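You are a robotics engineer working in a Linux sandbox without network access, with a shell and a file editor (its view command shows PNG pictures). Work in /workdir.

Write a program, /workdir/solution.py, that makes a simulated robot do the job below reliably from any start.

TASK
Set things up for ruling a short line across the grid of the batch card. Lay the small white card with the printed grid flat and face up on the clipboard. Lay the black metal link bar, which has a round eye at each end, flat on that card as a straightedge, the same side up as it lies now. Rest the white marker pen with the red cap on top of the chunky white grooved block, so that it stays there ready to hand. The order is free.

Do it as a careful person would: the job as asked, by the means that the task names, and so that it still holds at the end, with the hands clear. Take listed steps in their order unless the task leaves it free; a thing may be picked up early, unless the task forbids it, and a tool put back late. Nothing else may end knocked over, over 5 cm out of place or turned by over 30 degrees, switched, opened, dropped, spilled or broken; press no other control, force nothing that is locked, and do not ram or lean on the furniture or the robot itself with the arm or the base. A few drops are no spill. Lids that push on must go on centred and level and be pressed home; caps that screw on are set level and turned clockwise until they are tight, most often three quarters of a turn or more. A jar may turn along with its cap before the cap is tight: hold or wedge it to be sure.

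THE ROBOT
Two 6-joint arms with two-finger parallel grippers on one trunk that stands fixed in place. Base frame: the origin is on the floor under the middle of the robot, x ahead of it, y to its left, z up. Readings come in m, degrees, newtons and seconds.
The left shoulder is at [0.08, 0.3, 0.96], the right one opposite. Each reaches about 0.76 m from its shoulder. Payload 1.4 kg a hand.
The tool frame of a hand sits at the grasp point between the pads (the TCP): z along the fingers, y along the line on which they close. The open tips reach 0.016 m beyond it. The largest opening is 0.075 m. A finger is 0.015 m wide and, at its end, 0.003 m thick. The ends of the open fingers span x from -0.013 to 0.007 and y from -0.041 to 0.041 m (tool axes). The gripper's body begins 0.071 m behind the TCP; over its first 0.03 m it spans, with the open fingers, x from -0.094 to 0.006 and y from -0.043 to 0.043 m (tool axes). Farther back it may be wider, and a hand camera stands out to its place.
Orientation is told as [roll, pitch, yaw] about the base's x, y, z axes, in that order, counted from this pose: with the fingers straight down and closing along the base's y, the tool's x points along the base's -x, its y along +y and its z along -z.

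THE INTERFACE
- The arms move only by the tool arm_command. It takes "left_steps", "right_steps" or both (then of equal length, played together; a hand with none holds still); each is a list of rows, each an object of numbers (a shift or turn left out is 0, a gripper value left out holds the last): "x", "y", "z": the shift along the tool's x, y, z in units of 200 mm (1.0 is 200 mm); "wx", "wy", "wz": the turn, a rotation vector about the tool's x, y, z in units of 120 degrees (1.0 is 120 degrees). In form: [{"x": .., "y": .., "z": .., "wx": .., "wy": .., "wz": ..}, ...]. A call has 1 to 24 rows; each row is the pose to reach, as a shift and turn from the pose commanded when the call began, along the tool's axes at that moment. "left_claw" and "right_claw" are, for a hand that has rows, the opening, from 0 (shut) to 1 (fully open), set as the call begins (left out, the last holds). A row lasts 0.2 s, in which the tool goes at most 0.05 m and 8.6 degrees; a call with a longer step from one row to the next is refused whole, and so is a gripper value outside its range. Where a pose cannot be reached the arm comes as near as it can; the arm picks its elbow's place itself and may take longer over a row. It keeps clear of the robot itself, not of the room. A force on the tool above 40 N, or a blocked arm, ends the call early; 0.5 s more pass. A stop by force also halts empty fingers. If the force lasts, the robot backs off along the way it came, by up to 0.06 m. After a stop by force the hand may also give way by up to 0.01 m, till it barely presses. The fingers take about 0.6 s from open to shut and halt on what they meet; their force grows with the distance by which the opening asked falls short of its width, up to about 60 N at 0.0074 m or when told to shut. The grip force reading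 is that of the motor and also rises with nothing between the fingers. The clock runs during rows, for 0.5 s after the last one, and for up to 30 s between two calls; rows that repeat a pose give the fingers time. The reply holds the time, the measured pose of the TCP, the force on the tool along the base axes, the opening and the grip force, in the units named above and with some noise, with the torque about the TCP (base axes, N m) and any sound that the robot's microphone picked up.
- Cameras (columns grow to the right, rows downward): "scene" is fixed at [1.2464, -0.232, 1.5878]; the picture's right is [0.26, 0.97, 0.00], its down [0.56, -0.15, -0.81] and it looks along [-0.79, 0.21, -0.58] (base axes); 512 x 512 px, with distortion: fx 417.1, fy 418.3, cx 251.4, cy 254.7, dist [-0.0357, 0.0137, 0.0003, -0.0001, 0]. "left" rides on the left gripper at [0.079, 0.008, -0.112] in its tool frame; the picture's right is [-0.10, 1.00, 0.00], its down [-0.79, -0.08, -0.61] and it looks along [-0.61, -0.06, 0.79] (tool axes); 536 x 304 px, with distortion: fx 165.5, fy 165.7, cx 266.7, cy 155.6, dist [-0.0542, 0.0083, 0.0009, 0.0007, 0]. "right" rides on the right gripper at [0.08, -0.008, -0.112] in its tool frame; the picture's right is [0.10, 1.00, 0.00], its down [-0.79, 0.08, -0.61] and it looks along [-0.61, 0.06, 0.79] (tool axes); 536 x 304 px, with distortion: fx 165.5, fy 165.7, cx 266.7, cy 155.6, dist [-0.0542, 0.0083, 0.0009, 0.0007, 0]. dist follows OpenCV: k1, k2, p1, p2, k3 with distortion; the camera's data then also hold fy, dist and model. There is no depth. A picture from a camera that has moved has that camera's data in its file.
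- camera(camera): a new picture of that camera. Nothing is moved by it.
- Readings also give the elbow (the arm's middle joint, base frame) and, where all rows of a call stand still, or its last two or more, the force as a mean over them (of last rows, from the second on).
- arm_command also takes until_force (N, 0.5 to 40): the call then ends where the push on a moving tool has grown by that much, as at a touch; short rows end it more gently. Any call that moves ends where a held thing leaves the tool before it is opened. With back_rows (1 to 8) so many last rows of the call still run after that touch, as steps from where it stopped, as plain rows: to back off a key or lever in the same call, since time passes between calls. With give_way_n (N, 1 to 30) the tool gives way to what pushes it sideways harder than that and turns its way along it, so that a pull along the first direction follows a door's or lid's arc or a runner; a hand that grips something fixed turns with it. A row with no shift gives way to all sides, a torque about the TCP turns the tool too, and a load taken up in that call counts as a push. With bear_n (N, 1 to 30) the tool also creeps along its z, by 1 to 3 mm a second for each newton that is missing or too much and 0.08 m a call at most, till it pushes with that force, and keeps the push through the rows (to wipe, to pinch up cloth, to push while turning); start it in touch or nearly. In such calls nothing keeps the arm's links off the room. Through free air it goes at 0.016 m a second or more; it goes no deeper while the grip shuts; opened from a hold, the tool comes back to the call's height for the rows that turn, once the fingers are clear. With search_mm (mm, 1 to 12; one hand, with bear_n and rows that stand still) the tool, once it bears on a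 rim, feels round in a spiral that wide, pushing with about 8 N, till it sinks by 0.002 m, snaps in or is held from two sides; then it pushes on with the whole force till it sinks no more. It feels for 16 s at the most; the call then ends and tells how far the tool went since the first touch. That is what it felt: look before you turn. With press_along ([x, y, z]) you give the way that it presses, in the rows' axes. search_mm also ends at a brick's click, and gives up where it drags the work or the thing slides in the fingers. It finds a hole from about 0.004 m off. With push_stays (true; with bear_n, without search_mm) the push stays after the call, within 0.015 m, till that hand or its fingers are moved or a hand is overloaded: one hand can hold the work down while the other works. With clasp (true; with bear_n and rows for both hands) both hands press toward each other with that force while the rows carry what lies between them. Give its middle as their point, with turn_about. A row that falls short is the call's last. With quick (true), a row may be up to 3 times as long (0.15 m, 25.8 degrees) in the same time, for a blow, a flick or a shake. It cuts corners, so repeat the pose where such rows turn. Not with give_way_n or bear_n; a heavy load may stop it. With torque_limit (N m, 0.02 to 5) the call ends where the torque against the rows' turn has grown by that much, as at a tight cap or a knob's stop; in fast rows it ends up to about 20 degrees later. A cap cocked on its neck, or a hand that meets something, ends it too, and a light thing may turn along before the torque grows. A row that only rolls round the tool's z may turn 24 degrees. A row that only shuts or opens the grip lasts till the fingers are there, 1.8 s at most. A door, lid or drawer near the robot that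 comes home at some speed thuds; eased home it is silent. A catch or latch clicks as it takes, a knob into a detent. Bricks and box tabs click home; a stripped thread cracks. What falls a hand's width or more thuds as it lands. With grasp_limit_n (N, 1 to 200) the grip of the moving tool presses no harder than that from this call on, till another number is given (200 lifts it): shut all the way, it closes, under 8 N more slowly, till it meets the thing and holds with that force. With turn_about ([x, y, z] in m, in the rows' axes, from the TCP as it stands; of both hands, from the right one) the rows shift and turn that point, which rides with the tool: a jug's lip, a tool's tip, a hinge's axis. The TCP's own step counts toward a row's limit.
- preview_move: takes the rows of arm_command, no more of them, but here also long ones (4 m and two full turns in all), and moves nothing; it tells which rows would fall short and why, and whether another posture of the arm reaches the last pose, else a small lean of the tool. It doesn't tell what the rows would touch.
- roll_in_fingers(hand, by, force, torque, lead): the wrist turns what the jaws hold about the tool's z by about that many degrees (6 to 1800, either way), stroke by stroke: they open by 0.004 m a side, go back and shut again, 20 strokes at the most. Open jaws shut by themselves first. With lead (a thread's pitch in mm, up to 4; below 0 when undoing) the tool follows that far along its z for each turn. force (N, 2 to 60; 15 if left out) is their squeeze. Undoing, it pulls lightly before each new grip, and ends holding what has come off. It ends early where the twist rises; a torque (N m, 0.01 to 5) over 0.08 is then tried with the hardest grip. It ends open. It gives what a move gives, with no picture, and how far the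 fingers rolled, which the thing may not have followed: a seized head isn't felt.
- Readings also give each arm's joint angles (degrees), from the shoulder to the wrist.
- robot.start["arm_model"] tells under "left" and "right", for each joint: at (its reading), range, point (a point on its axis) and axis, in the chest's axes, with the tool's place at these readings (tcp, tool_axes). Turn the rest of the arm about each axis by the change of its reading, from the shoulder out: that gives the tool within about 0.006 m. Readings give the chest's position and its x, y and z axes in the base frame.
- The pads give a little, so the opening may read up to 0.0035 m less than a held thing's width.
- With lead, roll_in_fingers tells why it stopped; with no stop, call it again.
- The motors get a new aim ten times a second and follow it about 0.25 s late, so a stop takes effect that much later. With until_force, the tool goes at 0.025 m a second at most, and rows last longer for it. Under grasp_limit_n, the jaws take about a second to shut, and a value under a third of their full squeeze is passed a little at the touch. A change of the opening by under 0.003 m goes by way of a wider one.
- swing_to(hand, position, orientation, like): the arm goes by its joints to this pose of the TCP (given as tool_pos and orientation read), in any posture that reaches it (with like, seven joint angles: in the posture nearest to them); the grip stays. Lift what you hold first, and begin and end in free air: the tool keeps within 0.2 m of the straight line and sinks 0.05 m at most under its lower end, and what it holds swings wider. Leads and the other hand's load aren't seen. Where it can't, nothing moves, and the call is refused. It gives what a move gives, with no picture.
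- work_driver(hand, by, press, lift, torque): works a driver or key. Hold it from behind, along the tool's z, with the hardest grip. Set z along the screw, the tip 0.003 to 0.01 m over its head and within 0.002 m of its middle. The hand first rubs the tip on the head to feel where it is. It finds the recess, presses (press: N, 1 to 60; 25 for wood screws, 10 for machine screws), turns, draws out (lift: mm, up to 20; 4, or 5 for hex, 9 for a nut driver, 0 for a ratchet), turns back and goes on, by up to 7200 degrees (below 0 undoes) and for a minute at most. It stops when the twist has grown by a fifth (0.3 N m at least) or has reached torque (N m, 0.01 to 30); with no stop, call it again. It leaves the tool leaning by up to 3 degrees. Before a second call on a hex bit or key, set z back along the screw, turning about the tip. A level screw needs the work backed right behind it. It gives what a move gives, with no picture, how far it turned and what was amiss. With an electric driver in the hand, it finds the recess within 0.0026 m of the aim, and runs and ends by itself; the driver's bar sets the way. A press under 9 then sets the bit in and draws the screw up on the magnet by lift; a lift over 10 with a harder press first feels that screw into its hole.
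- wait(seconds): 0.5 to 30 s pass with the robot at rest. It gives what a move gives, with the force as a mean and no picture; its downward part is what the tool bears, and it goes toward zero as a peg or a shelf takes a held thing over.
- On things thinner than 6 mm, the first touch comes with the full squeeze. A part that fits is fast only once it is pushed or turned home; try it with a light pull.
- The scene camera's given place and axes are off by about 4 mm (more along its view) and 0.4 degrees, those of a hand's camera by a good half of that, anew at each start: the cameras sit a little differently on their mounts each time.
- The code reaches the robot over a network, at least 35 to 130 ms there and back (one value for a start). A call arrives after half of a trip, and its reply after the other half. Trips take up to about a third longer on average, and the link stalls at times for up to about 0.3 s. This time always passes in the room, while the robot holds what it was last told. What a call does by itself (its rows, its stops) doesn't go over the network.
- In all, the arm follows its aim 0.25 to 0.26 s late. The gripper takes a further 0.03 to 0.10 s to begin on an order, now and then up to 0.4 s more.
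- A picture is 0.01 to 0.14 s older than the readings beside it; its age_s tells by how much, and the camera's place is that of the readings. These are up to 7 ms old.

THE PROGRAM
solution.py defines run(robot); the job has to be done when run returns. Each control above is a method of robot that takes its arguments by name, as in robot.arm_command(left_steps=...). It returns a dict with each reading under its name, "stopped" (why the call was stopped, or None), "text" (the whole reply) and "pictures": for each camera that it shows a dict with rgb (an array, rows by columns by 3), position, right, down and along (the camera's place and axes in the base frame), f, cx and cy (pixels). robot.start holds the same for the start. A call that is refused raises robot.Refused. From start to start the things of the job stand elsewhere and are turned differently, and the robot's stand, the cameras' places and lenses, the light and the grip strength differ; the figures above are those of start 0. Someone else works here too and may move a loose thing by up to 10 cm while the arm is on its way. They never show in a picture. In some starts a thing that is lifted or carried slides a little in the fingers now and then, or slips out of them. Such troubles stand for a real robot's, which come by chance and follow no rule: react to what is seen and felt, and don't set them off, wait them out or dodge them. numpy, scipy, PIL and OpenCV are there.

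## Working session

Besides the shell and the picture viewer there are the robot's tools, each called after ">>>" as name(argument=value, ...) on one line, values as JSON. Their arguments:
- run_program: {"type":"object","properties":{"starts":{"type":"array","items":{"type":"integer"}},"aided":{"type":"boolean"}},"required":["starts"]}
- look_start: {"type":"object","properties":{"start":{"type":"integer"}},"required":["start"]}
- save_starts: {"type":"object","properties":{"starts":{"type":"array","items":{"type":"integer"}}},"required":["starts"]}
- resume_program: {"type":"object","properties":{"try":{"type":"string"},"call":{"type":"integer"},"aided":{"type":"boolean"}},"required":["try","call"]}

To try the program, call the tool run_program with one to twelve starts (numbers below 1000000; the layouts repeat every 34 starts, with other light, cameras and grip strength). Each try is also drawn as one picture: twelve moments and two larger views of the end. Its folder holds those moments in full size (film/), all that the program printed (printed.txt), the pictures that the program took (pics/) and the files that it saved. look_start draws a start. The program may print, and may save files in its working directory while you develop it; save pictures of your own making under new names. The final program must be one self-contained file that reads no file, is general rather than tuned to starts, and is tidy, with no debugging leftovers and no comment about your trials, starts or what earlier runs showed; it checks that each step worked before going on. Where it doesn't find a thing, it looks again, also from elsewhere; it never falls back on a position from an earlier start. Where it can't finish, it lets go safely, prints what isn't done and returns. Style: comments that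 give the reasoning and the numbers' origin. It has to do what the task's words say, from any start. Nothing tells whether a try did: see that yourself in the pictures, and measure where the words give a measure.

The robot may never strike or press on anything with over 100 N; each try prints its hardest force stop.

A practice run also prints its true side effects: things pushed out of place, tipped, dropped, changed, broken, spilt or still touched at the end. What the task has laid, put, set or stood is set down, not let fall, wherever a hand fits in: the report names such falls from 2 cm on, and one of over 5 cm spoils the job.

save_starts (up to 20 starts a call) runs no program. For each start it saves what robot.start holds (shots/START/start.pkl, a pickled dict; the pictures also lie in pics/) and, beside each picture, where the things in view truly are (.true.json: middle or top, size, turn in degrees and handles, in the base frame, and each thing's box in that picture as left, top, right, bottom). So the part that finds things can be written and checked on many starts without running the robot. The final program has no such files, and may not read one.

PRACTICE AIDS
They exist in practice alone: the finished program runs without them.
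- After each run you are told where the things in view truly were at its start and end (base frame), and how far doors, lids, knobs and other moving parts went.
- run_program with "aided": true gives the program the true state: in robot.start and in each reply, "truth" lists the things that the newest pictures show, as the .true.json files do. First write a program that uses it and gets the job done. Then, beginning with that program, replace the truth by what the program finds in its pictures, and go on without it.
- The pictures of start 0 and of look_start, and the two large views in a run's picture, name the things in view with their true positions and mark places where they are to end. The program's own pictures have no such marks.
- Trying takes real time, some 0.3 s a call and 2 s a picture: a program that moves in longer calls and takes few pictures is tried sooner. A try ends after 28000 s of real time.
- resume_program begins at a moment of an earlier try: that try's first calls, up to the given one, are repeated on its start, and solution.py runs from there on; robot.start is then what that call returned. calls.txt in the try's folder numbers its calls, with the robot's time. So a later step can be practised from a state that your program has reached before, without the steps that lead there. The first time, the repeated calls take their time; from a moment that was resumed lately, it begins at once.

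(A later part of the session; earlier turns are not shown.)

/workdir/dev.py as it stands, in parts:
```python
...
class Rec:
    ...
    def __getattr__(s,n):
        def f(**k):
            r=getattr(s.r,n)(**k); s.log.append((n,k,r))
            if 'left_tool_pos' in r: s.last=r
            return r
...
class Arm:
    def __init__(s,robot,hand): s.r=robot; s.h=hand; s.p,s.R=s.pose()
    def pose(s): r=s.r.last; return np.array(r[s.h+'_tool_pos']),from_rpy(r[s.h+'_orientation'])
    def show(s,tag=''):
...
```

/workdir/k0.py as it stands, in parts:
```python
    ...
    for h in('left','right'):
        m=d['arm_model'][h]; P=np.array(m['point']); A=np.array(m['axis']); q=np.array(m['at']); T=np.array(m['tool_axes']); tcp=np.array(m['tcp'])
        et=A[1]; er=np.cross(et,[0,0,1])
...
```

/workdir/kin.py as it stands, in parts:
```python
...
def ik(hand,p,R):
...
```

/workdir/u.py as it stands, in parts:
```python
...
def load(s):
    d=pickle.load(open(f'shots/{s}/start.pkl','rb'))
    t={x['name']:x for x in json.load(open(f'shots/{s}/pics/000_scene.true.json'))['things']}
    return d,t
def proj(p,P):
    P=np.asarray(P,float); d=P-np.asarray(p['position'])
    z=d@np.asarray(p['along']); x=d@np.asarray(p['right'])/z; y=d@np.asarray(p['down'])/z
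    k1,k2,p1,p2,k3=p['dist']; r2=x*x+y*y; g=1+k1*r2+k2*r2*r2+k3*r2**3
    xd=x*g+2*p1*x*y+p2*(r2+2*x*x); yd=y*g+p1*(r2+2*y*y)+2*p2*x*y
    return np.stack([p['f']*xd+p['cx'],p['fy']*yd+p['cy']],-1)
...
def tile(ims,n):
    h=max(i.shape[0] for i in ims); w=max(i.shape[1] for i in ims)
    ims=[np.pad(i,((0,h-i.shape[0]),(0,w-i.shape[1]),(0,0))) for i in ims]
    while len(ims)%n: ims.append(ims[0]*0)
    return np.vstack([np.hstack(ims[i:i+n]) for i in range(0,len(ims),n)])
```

View /workdir/v/a.png

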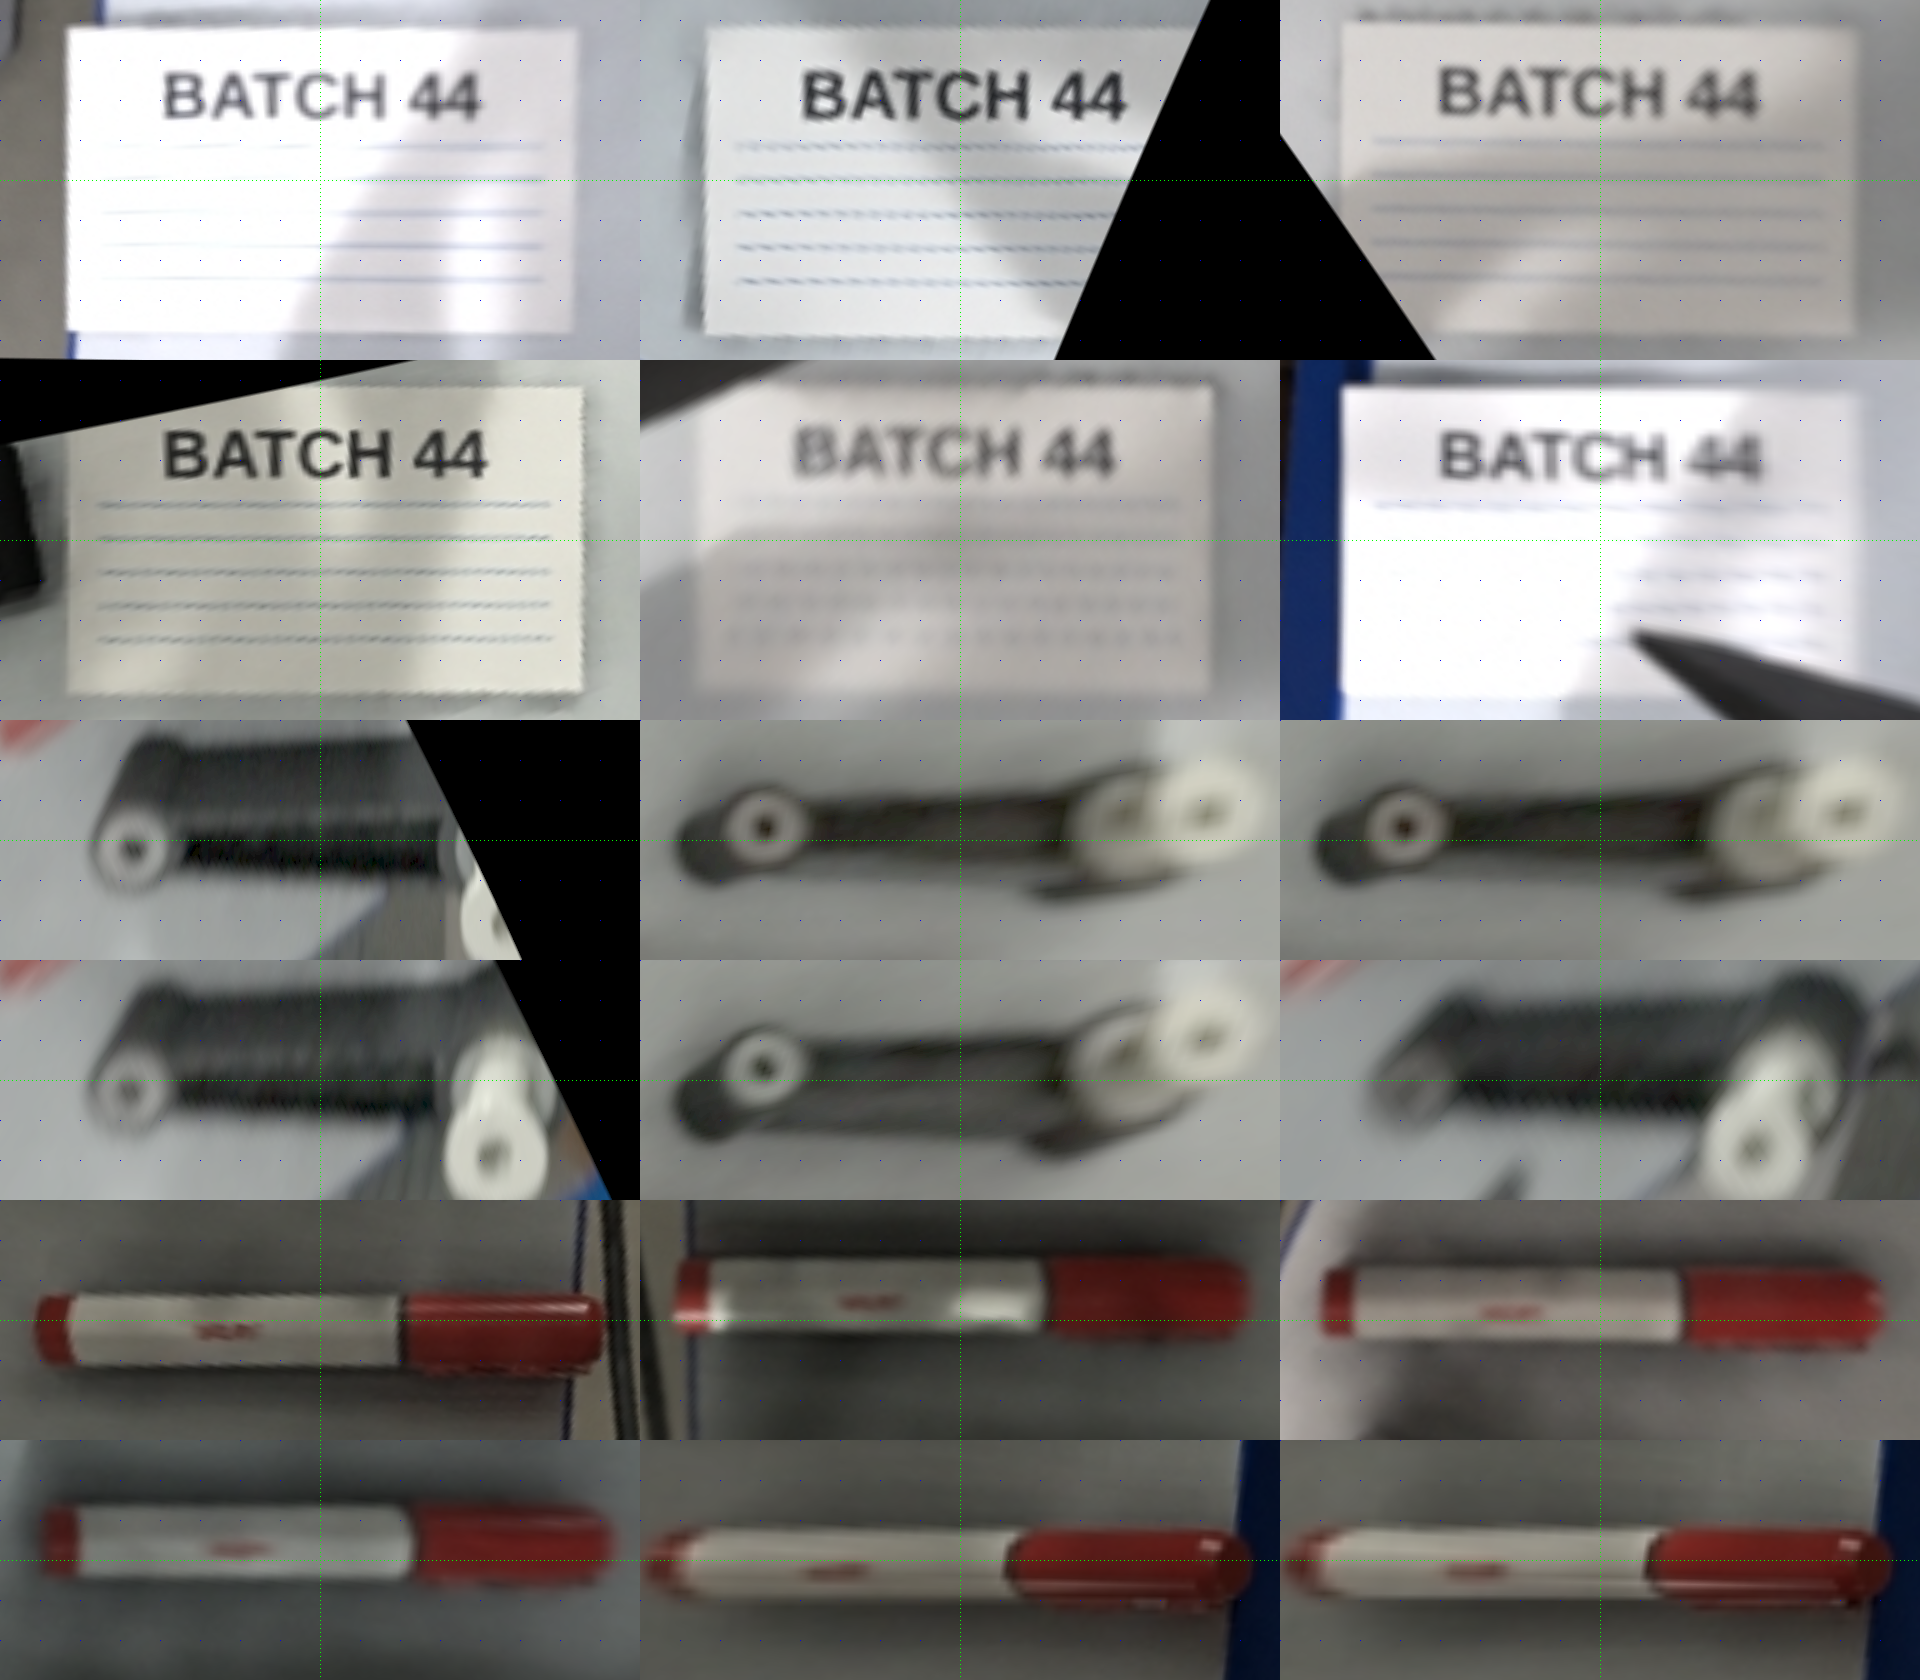

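```bash
cd /workdir && mkdir -p src && cat > src/a_geom.py <<'E'
import cv2
import numpy as np
from scipy.ndimage import maximum_filter
from scipy.spatial.transform import Rotation

# ------------------------------------------------------------------------------------------
# Poses: 4 x 4 matrices, in metres and degrees. All helpers work on whole stacks of them.
# ------------------------------------------------------------------------------------------


def shift(x=0.0, y=0.0, z=0.0):
    x, y, z = np.broadcast_arrays(x, y, z)
    pose = np.tile(np.eye(4), x.shape + (1, 1))
    pose[..., :3, 3] = np.stack([x, y, z], -1)
    return pose


def turn(axis, degrees):
    angle = np.radians(degrees)
    i, j = {"x": (1, 2), "y": (2, 0), "z": (0, 1)}[axis]
    pose = np.tile(np.eye(4), angle.shape + (1, 1))
    pose[..., i, i] = pose[..., j, j] = np.cos(angle)
    pose[..., j, i], pose[..., i, j] = np.sin(angle), -np.sin(angle)
    return pose


def spin(vector):
    """The turn by a rotation vector."""
    pose = np.tile(np.eye(4), np.shape(vector)[:-1] + (1, 1))
    pose[..., :3, :3] = Rotation.from_rotvec(vector, degrees=True).as_matrix()
    return pose


def lying(x, y, z, yaw):
    return shift(x, y, z) @ turn("z", yaw)


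def place(pose):
    return pose[..., :3, 3]


def yaw_of(pose):
    return np.degrees(np.arctan2(pose[..., 1, 0], pose[..., 0, 0]))


def apply(pose, points):
    return np.asarray(points) @ np.swapaxes(pose[..., :3, :3], -1, -2) + pose[..., None, :3, 3]


def difference(to, start):
    """Shift and rotation vector, both in base axes, that lead from one pose to another."""
    rotation = Rotation.from_matrix(to[..., :3, :3] @ np.swapaxes(start[..., :3, :3], -1, -2))
    return np.concatenate([place(to) - place(start), rotation.as_rotvec(degrees=True)], -1)


def moved(pose, change):
    """The pose after such a difference: it turns about its own origin."""
    result = spin(change[..., 3:]) @ pose
    result[..., :3, 3] = place(pose) + change[..., :3]
    return result


def wrap(degrees, period=360):
    return (degrees + period / 2) % period - period / 2


def grid(*axes):
    """All combinations of the given values, one to a row."""
    return np.stack(np.meshgrid(*axes, indexing="ij"), -1).reshape(-1, len(axes)).astype(float)


inverse, norm = np.linalg.inv, np.linalg.norm

# ------------------------------------------------------------------------------------------
# The arm. Lengths and joint ranges are those of robot.start["arm_model"].
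# ------------------------------------------------------------------------------------------

DOWN = turn("y", 180)                # the tool at orientation [0, 0, 0]
ARM_FOOT = {"left": (0.06, 0.3, 0.96), "right": (0.06, -0.3, 0.96)}    # on the first axis
SHOULDER, UPPER_ARM, FOREARM, WRIST = 0.02, 0.264, 0.2522, 0.074
ELBOW_STRAIGHT = 13.76               # the elbow's reading when the arm is stretched
WRIST_TO_TCP = (0.044, 0.0, 0.1663)
JOINT_LIMITS = np.array([175, 88, 88, 118])      # elbow and the three wrist joints


def joints(hand, pose):
    """The six joint angles for a tool pose, and the reach that the arm has to spare there."""
    wrist = place(pose) - pose[..., :3, :3] @ WRIST_TO_TCP - ARM_FOOT[hand]
    swivel = np.arctan2(wrist[..., 1], wrist[..., 0])
    in_plane = turn("z", -np.degrees(swivel)) @ pose
    pitch = np.arctan2(in_plane[..., 0, 2], in_plane[..., 2, 2]) % (2 * np.pi)
    side = np.arcsin(np.clip(in_plane[..., 1, 2], -1, 1))
    rest = turn("y", 180 - np.degrees(pitch)) @ in_plane
    roll = np.arctan2(rest[..., 0, 1], -rest[..., 0, 0])
    out = np.hypot(wrist[..., 0], wrist[..., 1]) - SHOULDER - WRIST * np.sin(pitch)
    up = wrist[..., 2] - WRIST * np.cos(pitch)
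    span = np.hypot(out, up)
    bend = np.arccos(np.clip((span**2 - UPPER_ARM**2 - FOREARM**2) / (2 * UPPER_ARM * FOREARM), -1, 1))
    lift = np.arctan2(out, up) - np.arctan2(FOREARM * np.sin(bend), UPPER_ARM + FOREARM * np.cos(bend))
    elbow = bend + np.radians(ELBOW_STRAIGHT)
    angles = np.stack([swivel, lift, elbow, pitch - lift - elbow, side, roll], -1)
    return np.degrees(angles), UPPER_ARM + FOREARM - span


def tool_pose(hand, angles):
    swivel, lift, elbow, pitch, side, roll = np.moveaxis(angles, -1, 0)
    return (shift(*ARM_FOOT[hand]) @ turn("z", swivel) @ shift(x=SHOULDER)
            @ turn("y", lift) @ shift(z=UPPER_ARM)
            @ turn("y", elbow - ELBOW_STRAIGHT) @ shift(z=FOREARM)
            @ turn("y", pitch + ELBOW_STRAIGHT) @ shift(z=WRIST)
            @ turn("x", -side) @ turn("z", roll) @ shift(*WRIST_TO_TCP))


def pointing(heading, tilt, roll=0.0):
    """Fingers tilted from straight down toward a heading, then rolled about themselves."""
    return turn("z", heading) @ turn("y", -np.asarray(tilt)) @ DOWN @ turn("z", roll)


def read_pose(reply, hand):
    roll, pitch, yaw = reply[hand + "_orientation"]
    return shift(*reply[hand + "_tool_pos"]) @ turn("z", yaw) @ turn("y", pitch) @ turn("x", roll) @ DOWN

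E
cat > src/b_shapes.py <<'E'

# ------------------------------------------------------------------------------------------
# What the things look like. Sizes are in mm, measured on rectified pictures, in each thing's
# own frame: origin under its middle, x along its length, z up.
# ------------------------------------------------------------------------------------------

LIGHT, RED, INK = range(3)           # the layers that View makes of a picture


def line(a, b, spacing=10.0):
    """Evenly spread points between two ends."""
    a, b = np.array(a, float), np.array(b, float)
    count = max(1, round(norm(b - a) / spacing))
    return a + np.outer((np.arange(count) + 0.5) / count, b - a)


def rectangle(x0, x1, y0, y1, z):
    return [(x0, y0, z), (x1, y0, z), (x1, y1, z), (x0, y1, z), (x0, y0, z)]


def arc(x, radius, z, first=0, last=360, y=0):
    angles = np.radians(np.linspace(first, last, round((last - first) / 36) + 1))
    return [(x + radius * np.cos(a), y + radius * np.sin(a), z) for a in angles]


class Shape:
    """Edges, and pairs of point sets that differ in one layer of the picture."""

    def __init__(self, radius):
        self.radius = radius / 1000
        self.edges = np.zeros((0, 10), np.float32)
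        self.contrasts = []

    def edge(self, corners, sign, layer=LIGHT, spacing=10.0, round_by=0.0, half_height=0.0):
        """An outline, anticlockwise. sign: +1 if the layer is higher inside, -1 if lower, 0 if
        either. For a rod (round_by) or an upright wall (half_height) give the middle line:
        where the outline is seen then depends on the viewpoint."""
        for a, b in zip(corners, corners[1:]):
            along = np.subtract(b, a) / norm(np.subtract(b, a))
            rows = [[*point / 1000, *along, round_by / 1000, half_height / 1000, sign, layer]
                    for point in line(a, b, spacing)]
            self.edges = np.vstack([self.edges, np.float32(rows)])

    def contrast(self, layer, high, low, full, broad=True):
        """full: the difference that counts in full. Broad ones show even from a few mm off."""
        self.contrasts.append((layer, np.float32(high) / 1000, np.float32(low) / 1000, full, broad))


def bench_shape():
    """The origin is the front left corner of the top. The red tag and the black sensor box
    give a hold along the front edge, which looks the same everywhere."""
    shape = Shape(600)
    for y0, y1 in ((0, -420), (-590, -1100)):
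        shape.edge([(0, y0, 0), (0, y1, 0)], +1, spacing=14)
        shape.edge([(0, y0, -38.6), (0, y1, -38.6)], 0, spacing=35)
    shape.edge([(500, 0, 0), (0, 0, 0)], +1, spacing=18)
    tag = [(15, 1), (-10, 1), (-30, -10), (-45, -27)]
    shape.edge([(x, -426, z) for x, z in tag], +1, RED, spacing=7)
    shape.edge([(x, -585, z) for x, z in tag[::-1]], +1, RED, spacing=7)
    shape.edge(rectangle(167, 211, -767, -723, 7), -1, spacing=14, half_height=7)
    for inside, outside in ((-436, -416), (-575, -595)):
        shape.contrast(RED, grid([-12, -4], inside, 0), grid([-12, -4], outside, 0), 0.4)
    shape.contrast(LIGHT, grid(8, [-30, -90, -330, -400, -620, -700, -800], 0),
                   grid(-6, [-30, -90, -330, -400, -620, -700, -800], 0), 0.6)
    return shape


def clipboard_shape():
    """White paper in a dark border, with the clip at +y and the print on the -x half."""
    shape = Shape(170)
    shape.edge(rectangle(-105.5, 105.5, -154.4, 143.1, 4), +1, spacing=13)
    for side in (-1, 1):
        shape.contrast(LIGHT, grid(side * 99, [-120, 0, 120], 4), grid(side * 110, [-120, 0, 120], 4), 0.8)
    shape.contrast(LIGHT, grid([-80, 80], [-145, 133], 4), grid([-80, 80], [-157, 151], 4), 0.8)
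    shape.contrast(INK, grid(range(-85, -5, 4), range(-110, 110, 11), 4),
                   grid(range(25, 55, 4), range(-110, 110, 11), 4), 0.04, broad=False)
    return shape


def block_shape():
    """Two end pieces with two screws each; between them, past the cross grooves, a low lane
    on the -y side and two steps on the +y side."""
    shape = Shape(110)
    for x0, x1, y0, z in ((56, 109, -40, 58), (-109, -56, -40, 58), (-41, 41, -3.5, 65), (-18.5, 18.5, 12, 71)):
        shape.edge(rectangle(x0, x1, y0, 40, z), 0, spacing=12)
    shape.edge([(-41, -40, 57), (41, -40, 57)], 0, spacing=12)
    for x, y in grid([-95.3, 95.3], [-26, 26]):
        shape.edge(arc(x, 4, 58, y=y)[::2], -1)
        shape.contrast(INK, [(x, y, 58)], [(x, y / 2.5, 58), (x * 0.82, y, 58), (x * 0.8, 0, 58)], 0.3)
    return shape


def card_shape():
    """The heading tells the card from other paper; its edges hardly show on the clipboard."""
    shape = Shape(55)
    shape.edge(rectangle(-63.5, 63.5, -38, 38, 1.5), +1)
    letters = [[(-39, 17), (-39, 26.4), (-32, 26), (-32, 22), (-38, 21.7), (-31, 20.5), (-31.5, 17.3), (-39, 17)],
               [(-27.7, 16), (-23, 27), (-18.3, 16)], [(-26, 19.5), (-20, 19.5)],
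               [(-17.5, 26.4), (-8.3, 26.4)], [(-13, 26), (-13, 16)],
               [(3, 24.5), (-1.3, 26.6), (-5, 25), (-6, 21.6), (-5, 18.2), (-1.3, 16.7), (3, 18.8)],
               [(6.9, 16), (6.9, 27)], [(14.8, 16), (14.8, 27)], [(7, 21.7), (14.8, 21.7)],
               [(28.3, 16), (28.3, 27), (22.8, 19), (30.5, 19)], [(37.6, 16), (37.6, 27), (32.1, 19), (39.8, 19)]]
    strokes = np.vstack([line((*a, 1.5), (*b, 1.5), 2.5) for path in letters for a, b in zip(path, path[1:])])
    band = grid(np.arange(-43, 43.1, 1.5), [13.5, 17, 20, 23, 26, 29.5], 1.5)
    gaps = band[norm(band[:, None] - strokes, axis=2).min(1) > 2.4]
    margin = np.vstack([grid([-30, 0, 30], [33.5, 4, -13, -31], 1.5), grid([-51, 51], [21.5, -13], 1.5)])
    rules = np.array([8.4, 0, -8.4, -16.8, -25.2])
    for xs in ([-36, -30, -23], [-13, -5, 7, 13], [27, 32, 37]):
        shape.contrast(INK, grid(xs, 21.5, 1.5), margin, 0.15)
    for x0, x1 in ((-45, -17), (-17, 12), (12, 45)):
        shape.contrast(INK, *[p[(p[:, 0] >= x0) & (p[:, 0] < x1)] for p in (strokes, gaps)], 0.3, broad=False)
    shape.contrast(INK, grid(range(-50, 51, 20), rules, 1.5), grid(range(-50, 51, 20), rules - 4.2, 1.5),
                   0.04, broad=False)
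    return shape


def link_shape():
    """The pale bush stands out of the big eye at +x, on the side that has to stay up."""
    shape = Shape(55)
    outline = arc(-48.5, 11, 7, 50, 310) + [(-38, -7, 7), (27, -8.5, 7)] + arc(43, 16, 7, -140, 140)
    shape.edge(outline + [(27, 8.5, 7), (-38, 7, 7)], -1, spacing=6, half_height=6.5)
    shape.edge(arc(43, 12, 25.5), +1)
    shank = grid([-32, -18, -4, 10], 0, 8)
    for side in (-1, 1):
        shape.contrast(LIGHT, shank + (0, side * 23, 0), shank, 0.8)
    shape.contrast(LIGHT, grid([37, 49], [-5, 5], 26), shank, 1.2)
    shape.contrast(LIGHT, [(-76, 0, 7)], shank, 0.8)
    return shape


def marker_shape():
    """A white barrel between the red cap at +x and a red plug."""
    shape = Shape(60)
    for x0, x1, sign, layer, spacing in ((22, 64, +1, RED, 5), (-67, -60, +1, RED, 4), (-58, 18, 0, LIGHT, 10)):
        shape.edge([(x0, 0, 9), (x1, 0, 9), (x0, 0, 9)], sign, layer, spacing, round_by=8.7)
    for x, way in ((21, -1), (67.5, 1), (-60, 1), (-67.5, -1)):
        shape.edge([(x, -4 * way, 13), (x, 4 * way, 13)], +1, RED, spacing=4)
    cap, barrel = grid([30, 44, 58], 0, 11), grid([-48, -36, -6, 8], 0, 11)
    for side in (-1, 1):
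        shape.contrast(RED, cap, cap + (0, side * 21, 0), 0.4)
    shape.contrast(RED, cap, np.vstack([barrel[2:], [(84, 0, 9)]]), 0.4)
    shape.contrast(RED, [(-64, 0, 11)], [(-46, 0, 11), (-64, 21, 11), (-64, -21, 11)], 0.3)
    shape.contrast(LIGHT, barrel, cap, 0.5)
    return shape


SHAPES = {"bench": bench_shape(), "clipboard": clipboard_shape(), "block": block_shape(),
          "card": card_shape(), "link": link_shape(), "marker": marker_shape()}

E
cat > src/c_view.py <<'E'

# ------------------------------------------------------------------------------------------
# Pictures
# ------------------------------------------------------------------------------------------


class View:
    """One picture. Poses given to its methods are in the camera's frame (right, down, along)."""

    def __init__(self, picture):
        self.lens = [float(picture[key]) for key in ("f", "fy", "cx", "cy")]
        self.distortion = [float(value) for value in picture["dist"][:4]]
        self.told = np.eye(4)                    # the camera's pose as the robot reports it
        self.told[:3] = np.transpose([picture[key] for key in ("right", "down", "along", "position")])
        self.pose = self.told                    # and as World has corrected it
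        rgb = cv2.GaussianBlur(np.float32(picture["rgb"]), (0, 0), 0.6)
        red, green, blue = cv2.split(rgb)
        # Ratios make all three layers the same in sun and shade. Blue is left out of the
        # lightness, so that the bench's blue rim is dark against its top.
        light = np.log((red + green) / 2 + 15)
        redness = np.clip((red - np.maximum(green, blue)) / (red + 25), 0, 1)
        ink = np.minimum(cv2.morphologyEx(light, cv2.MORPH_BLACKHAT, np.ones((11, 11))), 0.7)
        self.layers = [light, redness, ink]
        self.soft_layers = [cv2.GaussianBlur(layer, (0, 0), 1.2) for layer in self.layers]
        self.slopes = cv2.merge([cv2.Sobel(layer, -1, *order) / 8
                                 for layer in (light, redness) for order in ((1, 0), (0, 1))])
        self.soft_slopes = 2 * cv2.GaussianBlur(self.slopes, (0, 0), 2.5)
        self.clear = np.zeros(light.shape, np.float32)       # 1 where nothing known is in the way
        self.clear[3:-3, 3:-3] = 1

    def pixels(self, points):
        (fx, fy, cx, cy), (k1, k2, p1, p2) = self.lens, self.distortion
        depth = np.maximum(points[..., 2], 1e-3)
        x, y = points[..., 0] / depth, points[..., 1] / depth
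        r2 = np.minimum(x * x + y * y, 5)        # beyond the picture's corners the model fails
        gain = 1 + r2 * (k1 + k2 * r2) + 2 * (p1 * y + p2 * x)
        return np.stack([fx * (x * gain + p2 * r2) + cx, fy * (y * gain + p1 * r2) + cy], -1).clip(-3e3, 3e3)

    @staticmethod
    def sample(image, pixels):
        spots = np.float32(pixels).reshape(-1, pixels.shape[-2], 2)
        return cv2.remap(image, spots, None, cv2.INTER_LINEAR).reshape(pixels.shape[:-1] + image.shape[2:])

    def without(self, corners):
        """The clear part of the picture, less what a convex body hides."""
        hull = cv2.convexHull(np.int32(self.pixels(corners)))
        return cv2.polylines(cv2.fillConvexPoly(self.clear.copy(), hull, 0), [hull], True, 0, 5)

    def outline(self, edges, poses):
        """Where the edge points are seen, and their outward normals in the picture."""
        poses = np.float32(poses)
        points, up = apply(poses, edges[:, :3]), poses[..., None, :3, 2]
        normals = np.cross(points, edges[:, 3:6] @ np.swapaxes(poses[..., :3, :3], -1, -2))
        normals /= norm(normals, axis=-1, keepdims=True) + 1e-9
        points += normals * edges[:, 6:7] + up * edges[:, 7:8] * np.sign((normals * up).sum(-1, keepdims=True))
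        return self.pixels(points), normals[..., :2] / (norm(normals[..., :2], axis=-1, keepdims=True) + 1e-9)

    def edge_strength(self, edges, pixels, normals, soft=False):
        """0 to 1 for each point: is there an edge of the right kind and direction?"""
        slopes = self.sample(self.soft_slopes if soft else self.slopes, pixels)
        slopes = np.where(edges[:, 9:] == RED, slopes[..., 2:], slopes[..., :2])
        inward = -(slopes * normals).sum(-1)
        inward = np.where(edges[:, 8] == 0, abs(inward), np.maximum(inward * edges[:, 8], 0))
        # 3 % a pixel is about twice the grain; the power halves the score at 24 degrees off.
        return inward / (inward + 0.03) * (inward**2 / ((slopes**2).sum(-1) + 1e-9))**4

    def score(self, shape, poses, clear, stage):
        """How well a shape fits at each pose, up to 1. Stage 0 tests only the broad contrasts,
        stage 1 everything in the softened picture, stage 2 everything in the sharp one.
        What is hidden counts as a poor fit, but not as evidence against."""
        hidden, poses, terms = 0.2, np.float32(poses), []
        for layer, high, low, full, broad in shape.contrasts:
            if broad or stage:
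                means, shown = [], 1
                for points in (high, low):
                    pixels = self.pixels(apply(poses, points))
                    seen = self.sample(clear, pixels)
                    values = self.sample((self.layers if stage == 2 else self.soft_layers)[layer], pixels)
                    means.append((values * seen).sum(-1) / (seen.sum(-1) + 1e-6))
                    shown = np.minimum(shown, 2 * seen.mean(-1))
                terms.append(shown * np.tanh(1.5 * (means[0] - means[1]) / full) + (1 - shown) * hidden)
        if not stage:
            return np.mean(terms, 0)
        pixels, normals = self.outline(shape.edges, poses)
        seen = self.sample(clear, pixels)
        edges = self.edge_strength(shape.edges, pixels, normals, stage == 1) * seen + (1 - seen) * hidden
        return (np.mean(terms, 0) + edges.mean(-1)) / 2

    def search(self, shape, area, height, clear, yaws=None):
        """The best (score, pose in the base frame) of a shape lying in area = (x0, x1, y0, y1)
        on a surface height(x, y). The peaks of a 6 mm grid are climbed in ever finer steps."""
        to_camera = inverse(self.pose)
        degrees_per_m = np.degrees(1 / shape.radius)

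        def rate(spots, stage):
            flat = spots.reshape(-1, 4)
            parts = [self.score(shape, to_camera @ lying(*flat[i:i + 4000].T), clear, stage)
                     for i in range(0, len(flat), 4000)]
            return np.concatenate(parts).reshape(spots.shape[:-1])

        xs, ys = np.arange(area[0], area[1], 0.006), np.arange(area[2], area[3], 0.006)
        yaws = np.arange(0, 360, 0.008 * degrees_per_m) if yaws is None else yaws
        spots = grid(xs, ys, 0, yaws).reshape(len(xs), len(ys), len(yaws), 4)
        spots[..., 2] = height(spots[:, :, :1, 0], spots[:, :, :1, 1])
        scores = rate(spots, 0)
        peaks = scores == maximum_filter(scores, 3, mode="nearest")
        spots, scores = spots[peaks], scores[peaks]
        steps = grid([0, -1, 1], [0, -1, 1], 0, [0, -degrees_per_m, degrees_per_m])
        for keep, step, stage in ((60, 3, 1), (30, 3, 1), (20, 2, 1), (20, 1.5, 2), (8, 1, 2), (4, 1, 2), (2, 0.5, 2)):
            trials = spots[np.argsort(-scores)[:keep], None] + steps * step / 1000
            rated = rate(trials, stage)
            spots, scores = trials[np.arange(len(trials)), rated.argmax(1)], rated.max(1)
        return scores.max(), lying(*spots[scores.argmax()])

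E
cat > t1.py <<'E'
import sys,time
exec(''.join(open(f'src/{n}.py').read() for n in('a_geom','b_shapes','c_view')))
from u import load
import kin
P=shift(.55,.2,.95)@pointing(20,30,40); print(joints('left',P),kin.ik('left',P[:3,3],P[:3,:3]),abs(tool_pose('left',joints('left',P)[0])-P).max())
N={'clipboard':'clipboard','block':'white nest block','card':'index card','link':'link arm','marker':'marker pen'}
for s in range(int(sys.argv[1]),40,int(sys.argv[2])):
    d,T=load(s); v=View(d['pictures']['scene']); o=np.array(T['red tag']['centre'][:2])-[.493,-.095]+[.5,.41]; out=f'{s:2d}'; t0=time.time()
    for n,area in(('bench',(.4,.6,.3,.52)),('clipboard',(o[0]+.05,o[0]+.22,o[1]-.53,o[1]-.32)),('block',(o[0]+.03,o[0]+.22,o[1]-.3,o[1]-.08)),('card',(o[0],o[0]+.22,o[1]-.85,o[1]-.58)),('link',(o[0],o[0]+.3,o[1]-.2,o[1])),('marker',(o[0],o[0]+.3,o[1]-.2,o[1]))):
        sc,p=v.search(SHAPES[n],area,lambda x,y:.9,v.clear,np.arange(-2,2.1,1) if n=='bench' else None)
        c,y=(o,0) if n=='bench' else (T[N[n]]['centre'][:2],T[N[n]]['yaw'])
        e=(place(p)[:2]-c)*1000; ey=wrap(yaw_of(p)-y)
        out+=f' |{n[:2]} {sc:.2f} {e[0]:3.0f} {e[1]:3.0f} {ey:3.0f}'+('*' if norm(e)>22 or abs(ey)>6 else ' ')
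    print(out,f'{time.time()-t0:.1f}s',flush=True)
E
export OMP_NUM_THREADS=1 OPENBLAS_NUM_THREADS=1; (python t1.py 0 2 > v/o0 & python t1.py 1 2 > v/o1; wait); cat v/o0 v/o1
```

```text
(array([-17.90228164,  39.92354229,  60.25546629,  55.3286999 ,
        17.88806031,   6.01066317]), np.float64(0.04188904764869267)) (array([-17.90228164,  39.92354229,  60.25546629,  55.3286999 ,
        17.88806031,   6.01066317]), np.float64(0.04188904764869267)) 4.440892098500626e-16
 0 |be 0.64 -18   0   1  |cl 0.85  -9   2   0  |bl 0.81  -7   2   0  |ca 0.78  -8   1   0  |li 0.84  -7   1   1  |ma 0.82  -9   1  -1  2.0s
 2 |be 0.76  10   6  -0  |cl 0.88   3   6  -1  |bl 0.81   5   6  -0  |ca 0.80   2   6   0  |li 0.84   3   7   1  |ma 0.81   5   4  -1  1.9s
 4 |be 0.84   0   7   0  |cl 0.89  -1   8  -0  |bl 0.82  -2  10   0  |ca 0.84   0   7   0  |li 0.84  -0  10  -2  |ma 0.81  -3  11   1  2.0s
 6 |be 0.49   4 -12   2  |cl 0.82  -3 -19 180* |bl 0.86  -1  -7   0  |ca 0.45 -104 -62 -117* |li 0.82  -1  -6   0  |ma 0.81  -7  -6   0  2.2s
 8 |be 0.70   4  -8   0  |cl 0.88   0 -12 180* |bl 0.85   2  -3   1  |ca 0.70  -0  -5   1  |li 0.85   0  -3   1  |ma 0.85  -3  -2   0  1.9s
10 |be 0.79  -1   3  -0  |cl 0.85  -4   6  -0  |bl 0.80  -4   4   0  |ca 0.73  -3   6  -0  |li 0.82  -2   4   0  |ma 0.82  -1   5   0  2.0s
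12 |be 0.60   8  15   0  |cl 0.83   4  13  -0  |bl 0.85   6   9  -0  |ca 0.70   8  16  -1  |li 0.83   3   9  -0  |ma 0.84   2   9  -1  1.9s
14 |be 0.76   7  -5  -0  |cl 0.88  -1  -1  -1  |bl 0.79   2  -3   0  |ca 0.76  -1  -1  -0  |li 0.85   1  -4  -0  |ma 0.84   0  -5  -0  1.9s
16 |be 0.81   6   9   0  |cl 0.87   2  15   0  |bl 0.63 -67 -80  -0* |ca 0.70   4  17   0  |li 0.85   3  11  -1  |ma 0.86   3  12   0  1.8s
18 |be 0.67   4  -4   0  |cl 0.82   1  -8 -179* |bl 0.82   2   1   0  |ca 0.65   1   3  -0  |li 0.81   2  -0  -1  |ma 0.83   2  -0   1  2.2s
20 |be 0.71   3   4  -0  |cl 0.67  -1  -1 180* |bl 0.79  -1   6  -0  |ca 0.62  -4   8  -1  |li 0.78   0   8  -2  |ma 0.85  -2   7  -2  1.6s
22 |be 0.72   1  -5  -0  |cl 0.68  -3  -5   0  |bl 0.78  -2  -1  -0  |ca 0.63  -5 -10   0  |li 0.74   3  -1  -2  |ma 0.84   0  -2   0  1.8s
24 |be 0.67  16  -3  -1  |cl 0.92   7  -7  -0  |bl 0.78   9  -7   1  |ca 0.78   7  -4  -0  |li 0.83   9 -12   0  |ma 0.39 150  95 169* 2.0s
26 |be 0.59  26  -8  -3* |cl 0.73 -10 -12 180* |bl 0.85  -7  -2   0  |ca 0.69 -13 -15  -1  |li 0.81  -6   1  -3  |ma 0.82 -10  -2  -1  2.0s
28 |be 0.54  59  15  -3* |cl 0.77  12  13   1  |bl 0.81  13   7   0  |ca 0.75  15  16   1  |li 0.78  11   7  -1  |ma 0.84   9   4  -0  2.0s
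30 |be 0.84  -3   3   0  |cl 0.89  -4   4  -0  |bl 0.78  -4   3   0  |ca 0.77  -1   3   1  |li 0.80  -4   3  -1  |ma 0.62  -4   5   3  2.1s
32 |be 0.67   4  -5   0  |cl 0.87   1  -4   0  |bl 0.84   0  -2   1  |ca 0.78   2  -6  -0  |li 0.81   1  -1  -0  |ma 0.85  -3  -0   0  1.8s
34 |be 0.65  -3  -0   1  |cl 0.83   2  -2  -0  |bl 0.78   7  -4   0  |ca 0.80   3  -1   0  |li 0.85   5  -7  -1  |ma 0.83   2  -6  -0  1.8s
36 |be 0.70   8  -1  -0  |cl 0.65   2  -6  -0  |bl 0.82   3   0  -0  |ca 0.66   0 -12   0  |li 0.73   6   3  -0  |ma 0.85   3   1  -0  1.9s
38 |be 0.68   2  -9   0  |cl 0.83   2  -7   0  |bl 0.86   2  -5   1  |ca 0.64   4 -11   0  |li 0.81   0  -4   2  |ma 0.83   0  -5   1  2.1s
(array([-17.90228164,  39.92354229,  60.25546629,  55.3286999 ,
        17.88806031,   6.01066317]), np.float64(0.04188904764869267)) (array([-17.90228164,  39.92354229,  60.25546629,  55.3286999 ,
        17.88806031,   6.01066317]), np.float64(0.04188904764869267)) 4.440892098500626e-16
 1 |be 0.72   5  -6  -0  |cl 0.83   0  -3  -1  |bl 0.83   2  -2  -0  |ca 0.67  -1  -5  -1  |li 0.83   1  -2  -1  |ma 0.83   1  -1  -1  2.0s
 3 |be 0.72  -3 -10   0  |cl 0.91  -2  -6  -1  |bl 0.78  -3  -9   0  |ca 0.84  -1  -6  -0  |li 0.88  -3 -12   2  |ma 0.45  -5  -1  -4  2.2s
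 5 |be 0.71   4  -6   0  |cl 0.86   2  -5   0  |bl 0.84   2  -3   0  |ca 0.73   2  -6   0  |li 0.83   2  -3   1  |ma 0.85   0  -2  -0  1.8s
 7 |be 0.70  -3  -9  -0  |cl 0.79  -8 -10  -1  |bl 0.85  -6  -6   0  |ca 0.61 -11 -21   1* |li 0.81  -2  -5  -0  |ma 0.83  -5  -7  -1  1.8s
 9 |be 0.72   2   6  -0  |cl 0.77  -2  -2 -180* |bl 0.82  -1   9   0  |ca 0.64  -3   7   0  |li 0.75  -1  12  -5  |ma 0.84  -1   6  -1  1.9s
11 |be 0.72   8   9  -0  |cl 0.76   1   6   0  |bl 0.81   4   4  -1  |ca 0.67   2   9  -1  |li 0.84   3   3  -0  |ma 0.84   2   5  -0  1.9s
13 |be 0.62  15  11  -0  |cl 0.82  12  -4 180* |bl 0.84  11   3  -0  |ca 0.71  11   8  -0  |li 0.81   8   2   0  |ma 0.85   7   1   0  1.9s
15 |be 0.59  42   4  -3* |cl 0.83   2  -6 -179* |bl 0.86   3   1   0  |ca 0.65   3   5  -0  |li 0.75  -0   1   2  |ma 0.82  -0  -1   0  1.9s
17 |be 0.83   2   8   0  |cl 0.88   0  14   0  |bl 0.82  -1  11   1  |ca 0.68   2  14  -0  |li 0.81  -1  11   2  |ma 0.81   2  10  -1  1.9s
19 |be 0.74   5  -2  -0  |cl 0.89   1  -2  -1  |bl 0.80   5  -3   0  |ca 0.77   0  -2  -0  |li 0.84   4  -5  -1  |ma 0.83   5  -1  -0  1.9s
21 |be 0.81  -6   0  -0  |cl 0.82  -9   1  -0  |bl 0.78  -8   2  -1  |ca 0.54 -91 -42 -74* |li 0.85  -8   3  -1  |ma 0.86  -8   3  -1  1.9s
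23 |be 0.75   1   2  -0  |cl 0.85  -6   4  -0  |bl 0.84  -3   4  -1  |ca 0.71  -8   3   1  |li 0.85  -2   5  -0  |ma 0.84  -3   3  -1  1.8s
25 |be 0.72  -0 -13   0  |cl 0.83  -4  -9  -0  |bl 0.85  -1  -8   0  |ca 0.72  -3 -12   1  |li 0.87  -2  -8  -0  |ma 0.82  -8  -8   1  1.9s
27 |be 0.80   3 -11   0  |cl 0.83   4 -13   1  |bl 0.63   1  30 -94* |ca 0.73   7 -17   1  |li 0.79   1  -7  -1  |ma 0.84   6  -9  -0  2.2s
29 |be 0.66  15 -12  -0  |cl 0.81   6 -12  -0  |bl 0.84  10  -8   0  |ca 0.75   5 -17  -0  |li 0.82  10  -8   1  |ma 0.81   8 -11  -1  2.3s
31 |be 0.59  36   5  -2* |cl 0.76  -0   7   1  |bl 0.77   1   2  -0  |ca 0.74   4  11  -1  |li 0.81  -1   4  -1  |ma 0.84  -5   4   0  2.4s
33 |be 0.71 -10   5   0  |cl 0.90 -12  -3   0  |bl 0.75 -11  -5   1  |ca 0.84  -9  -1   1  |li 0.83 -15  -9   1  |ma 0.79 -11  -2   1  2.1s
35 |be 0.63   9   3  -0  |cl 0.84   2   1   0  |bl 0.84   4  -3   0  |ca 0.73   5   2  -0  |li 0.86   1  -3  -0  |ma 0.84  -1  -3  -0  1.8s
37 |be 0.76  -1  -3   0  |cl 0.90  -1  -2  -1  |bl 0.78  -2  -2   0  |ca 0.78   0  -2   0  |li 0.86  -1  -2   1  |ma 0.72  -2   4  -2  2.0s
39 |be 0.71  -1   0  -0  |cl 0.91  -3   3   1  |bl 0.82  -4   2   1  |ca 0.82  -3   3   1  |li 0.82  -4   2   3  |ma 0.55  -5   5   2  1.8s
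```

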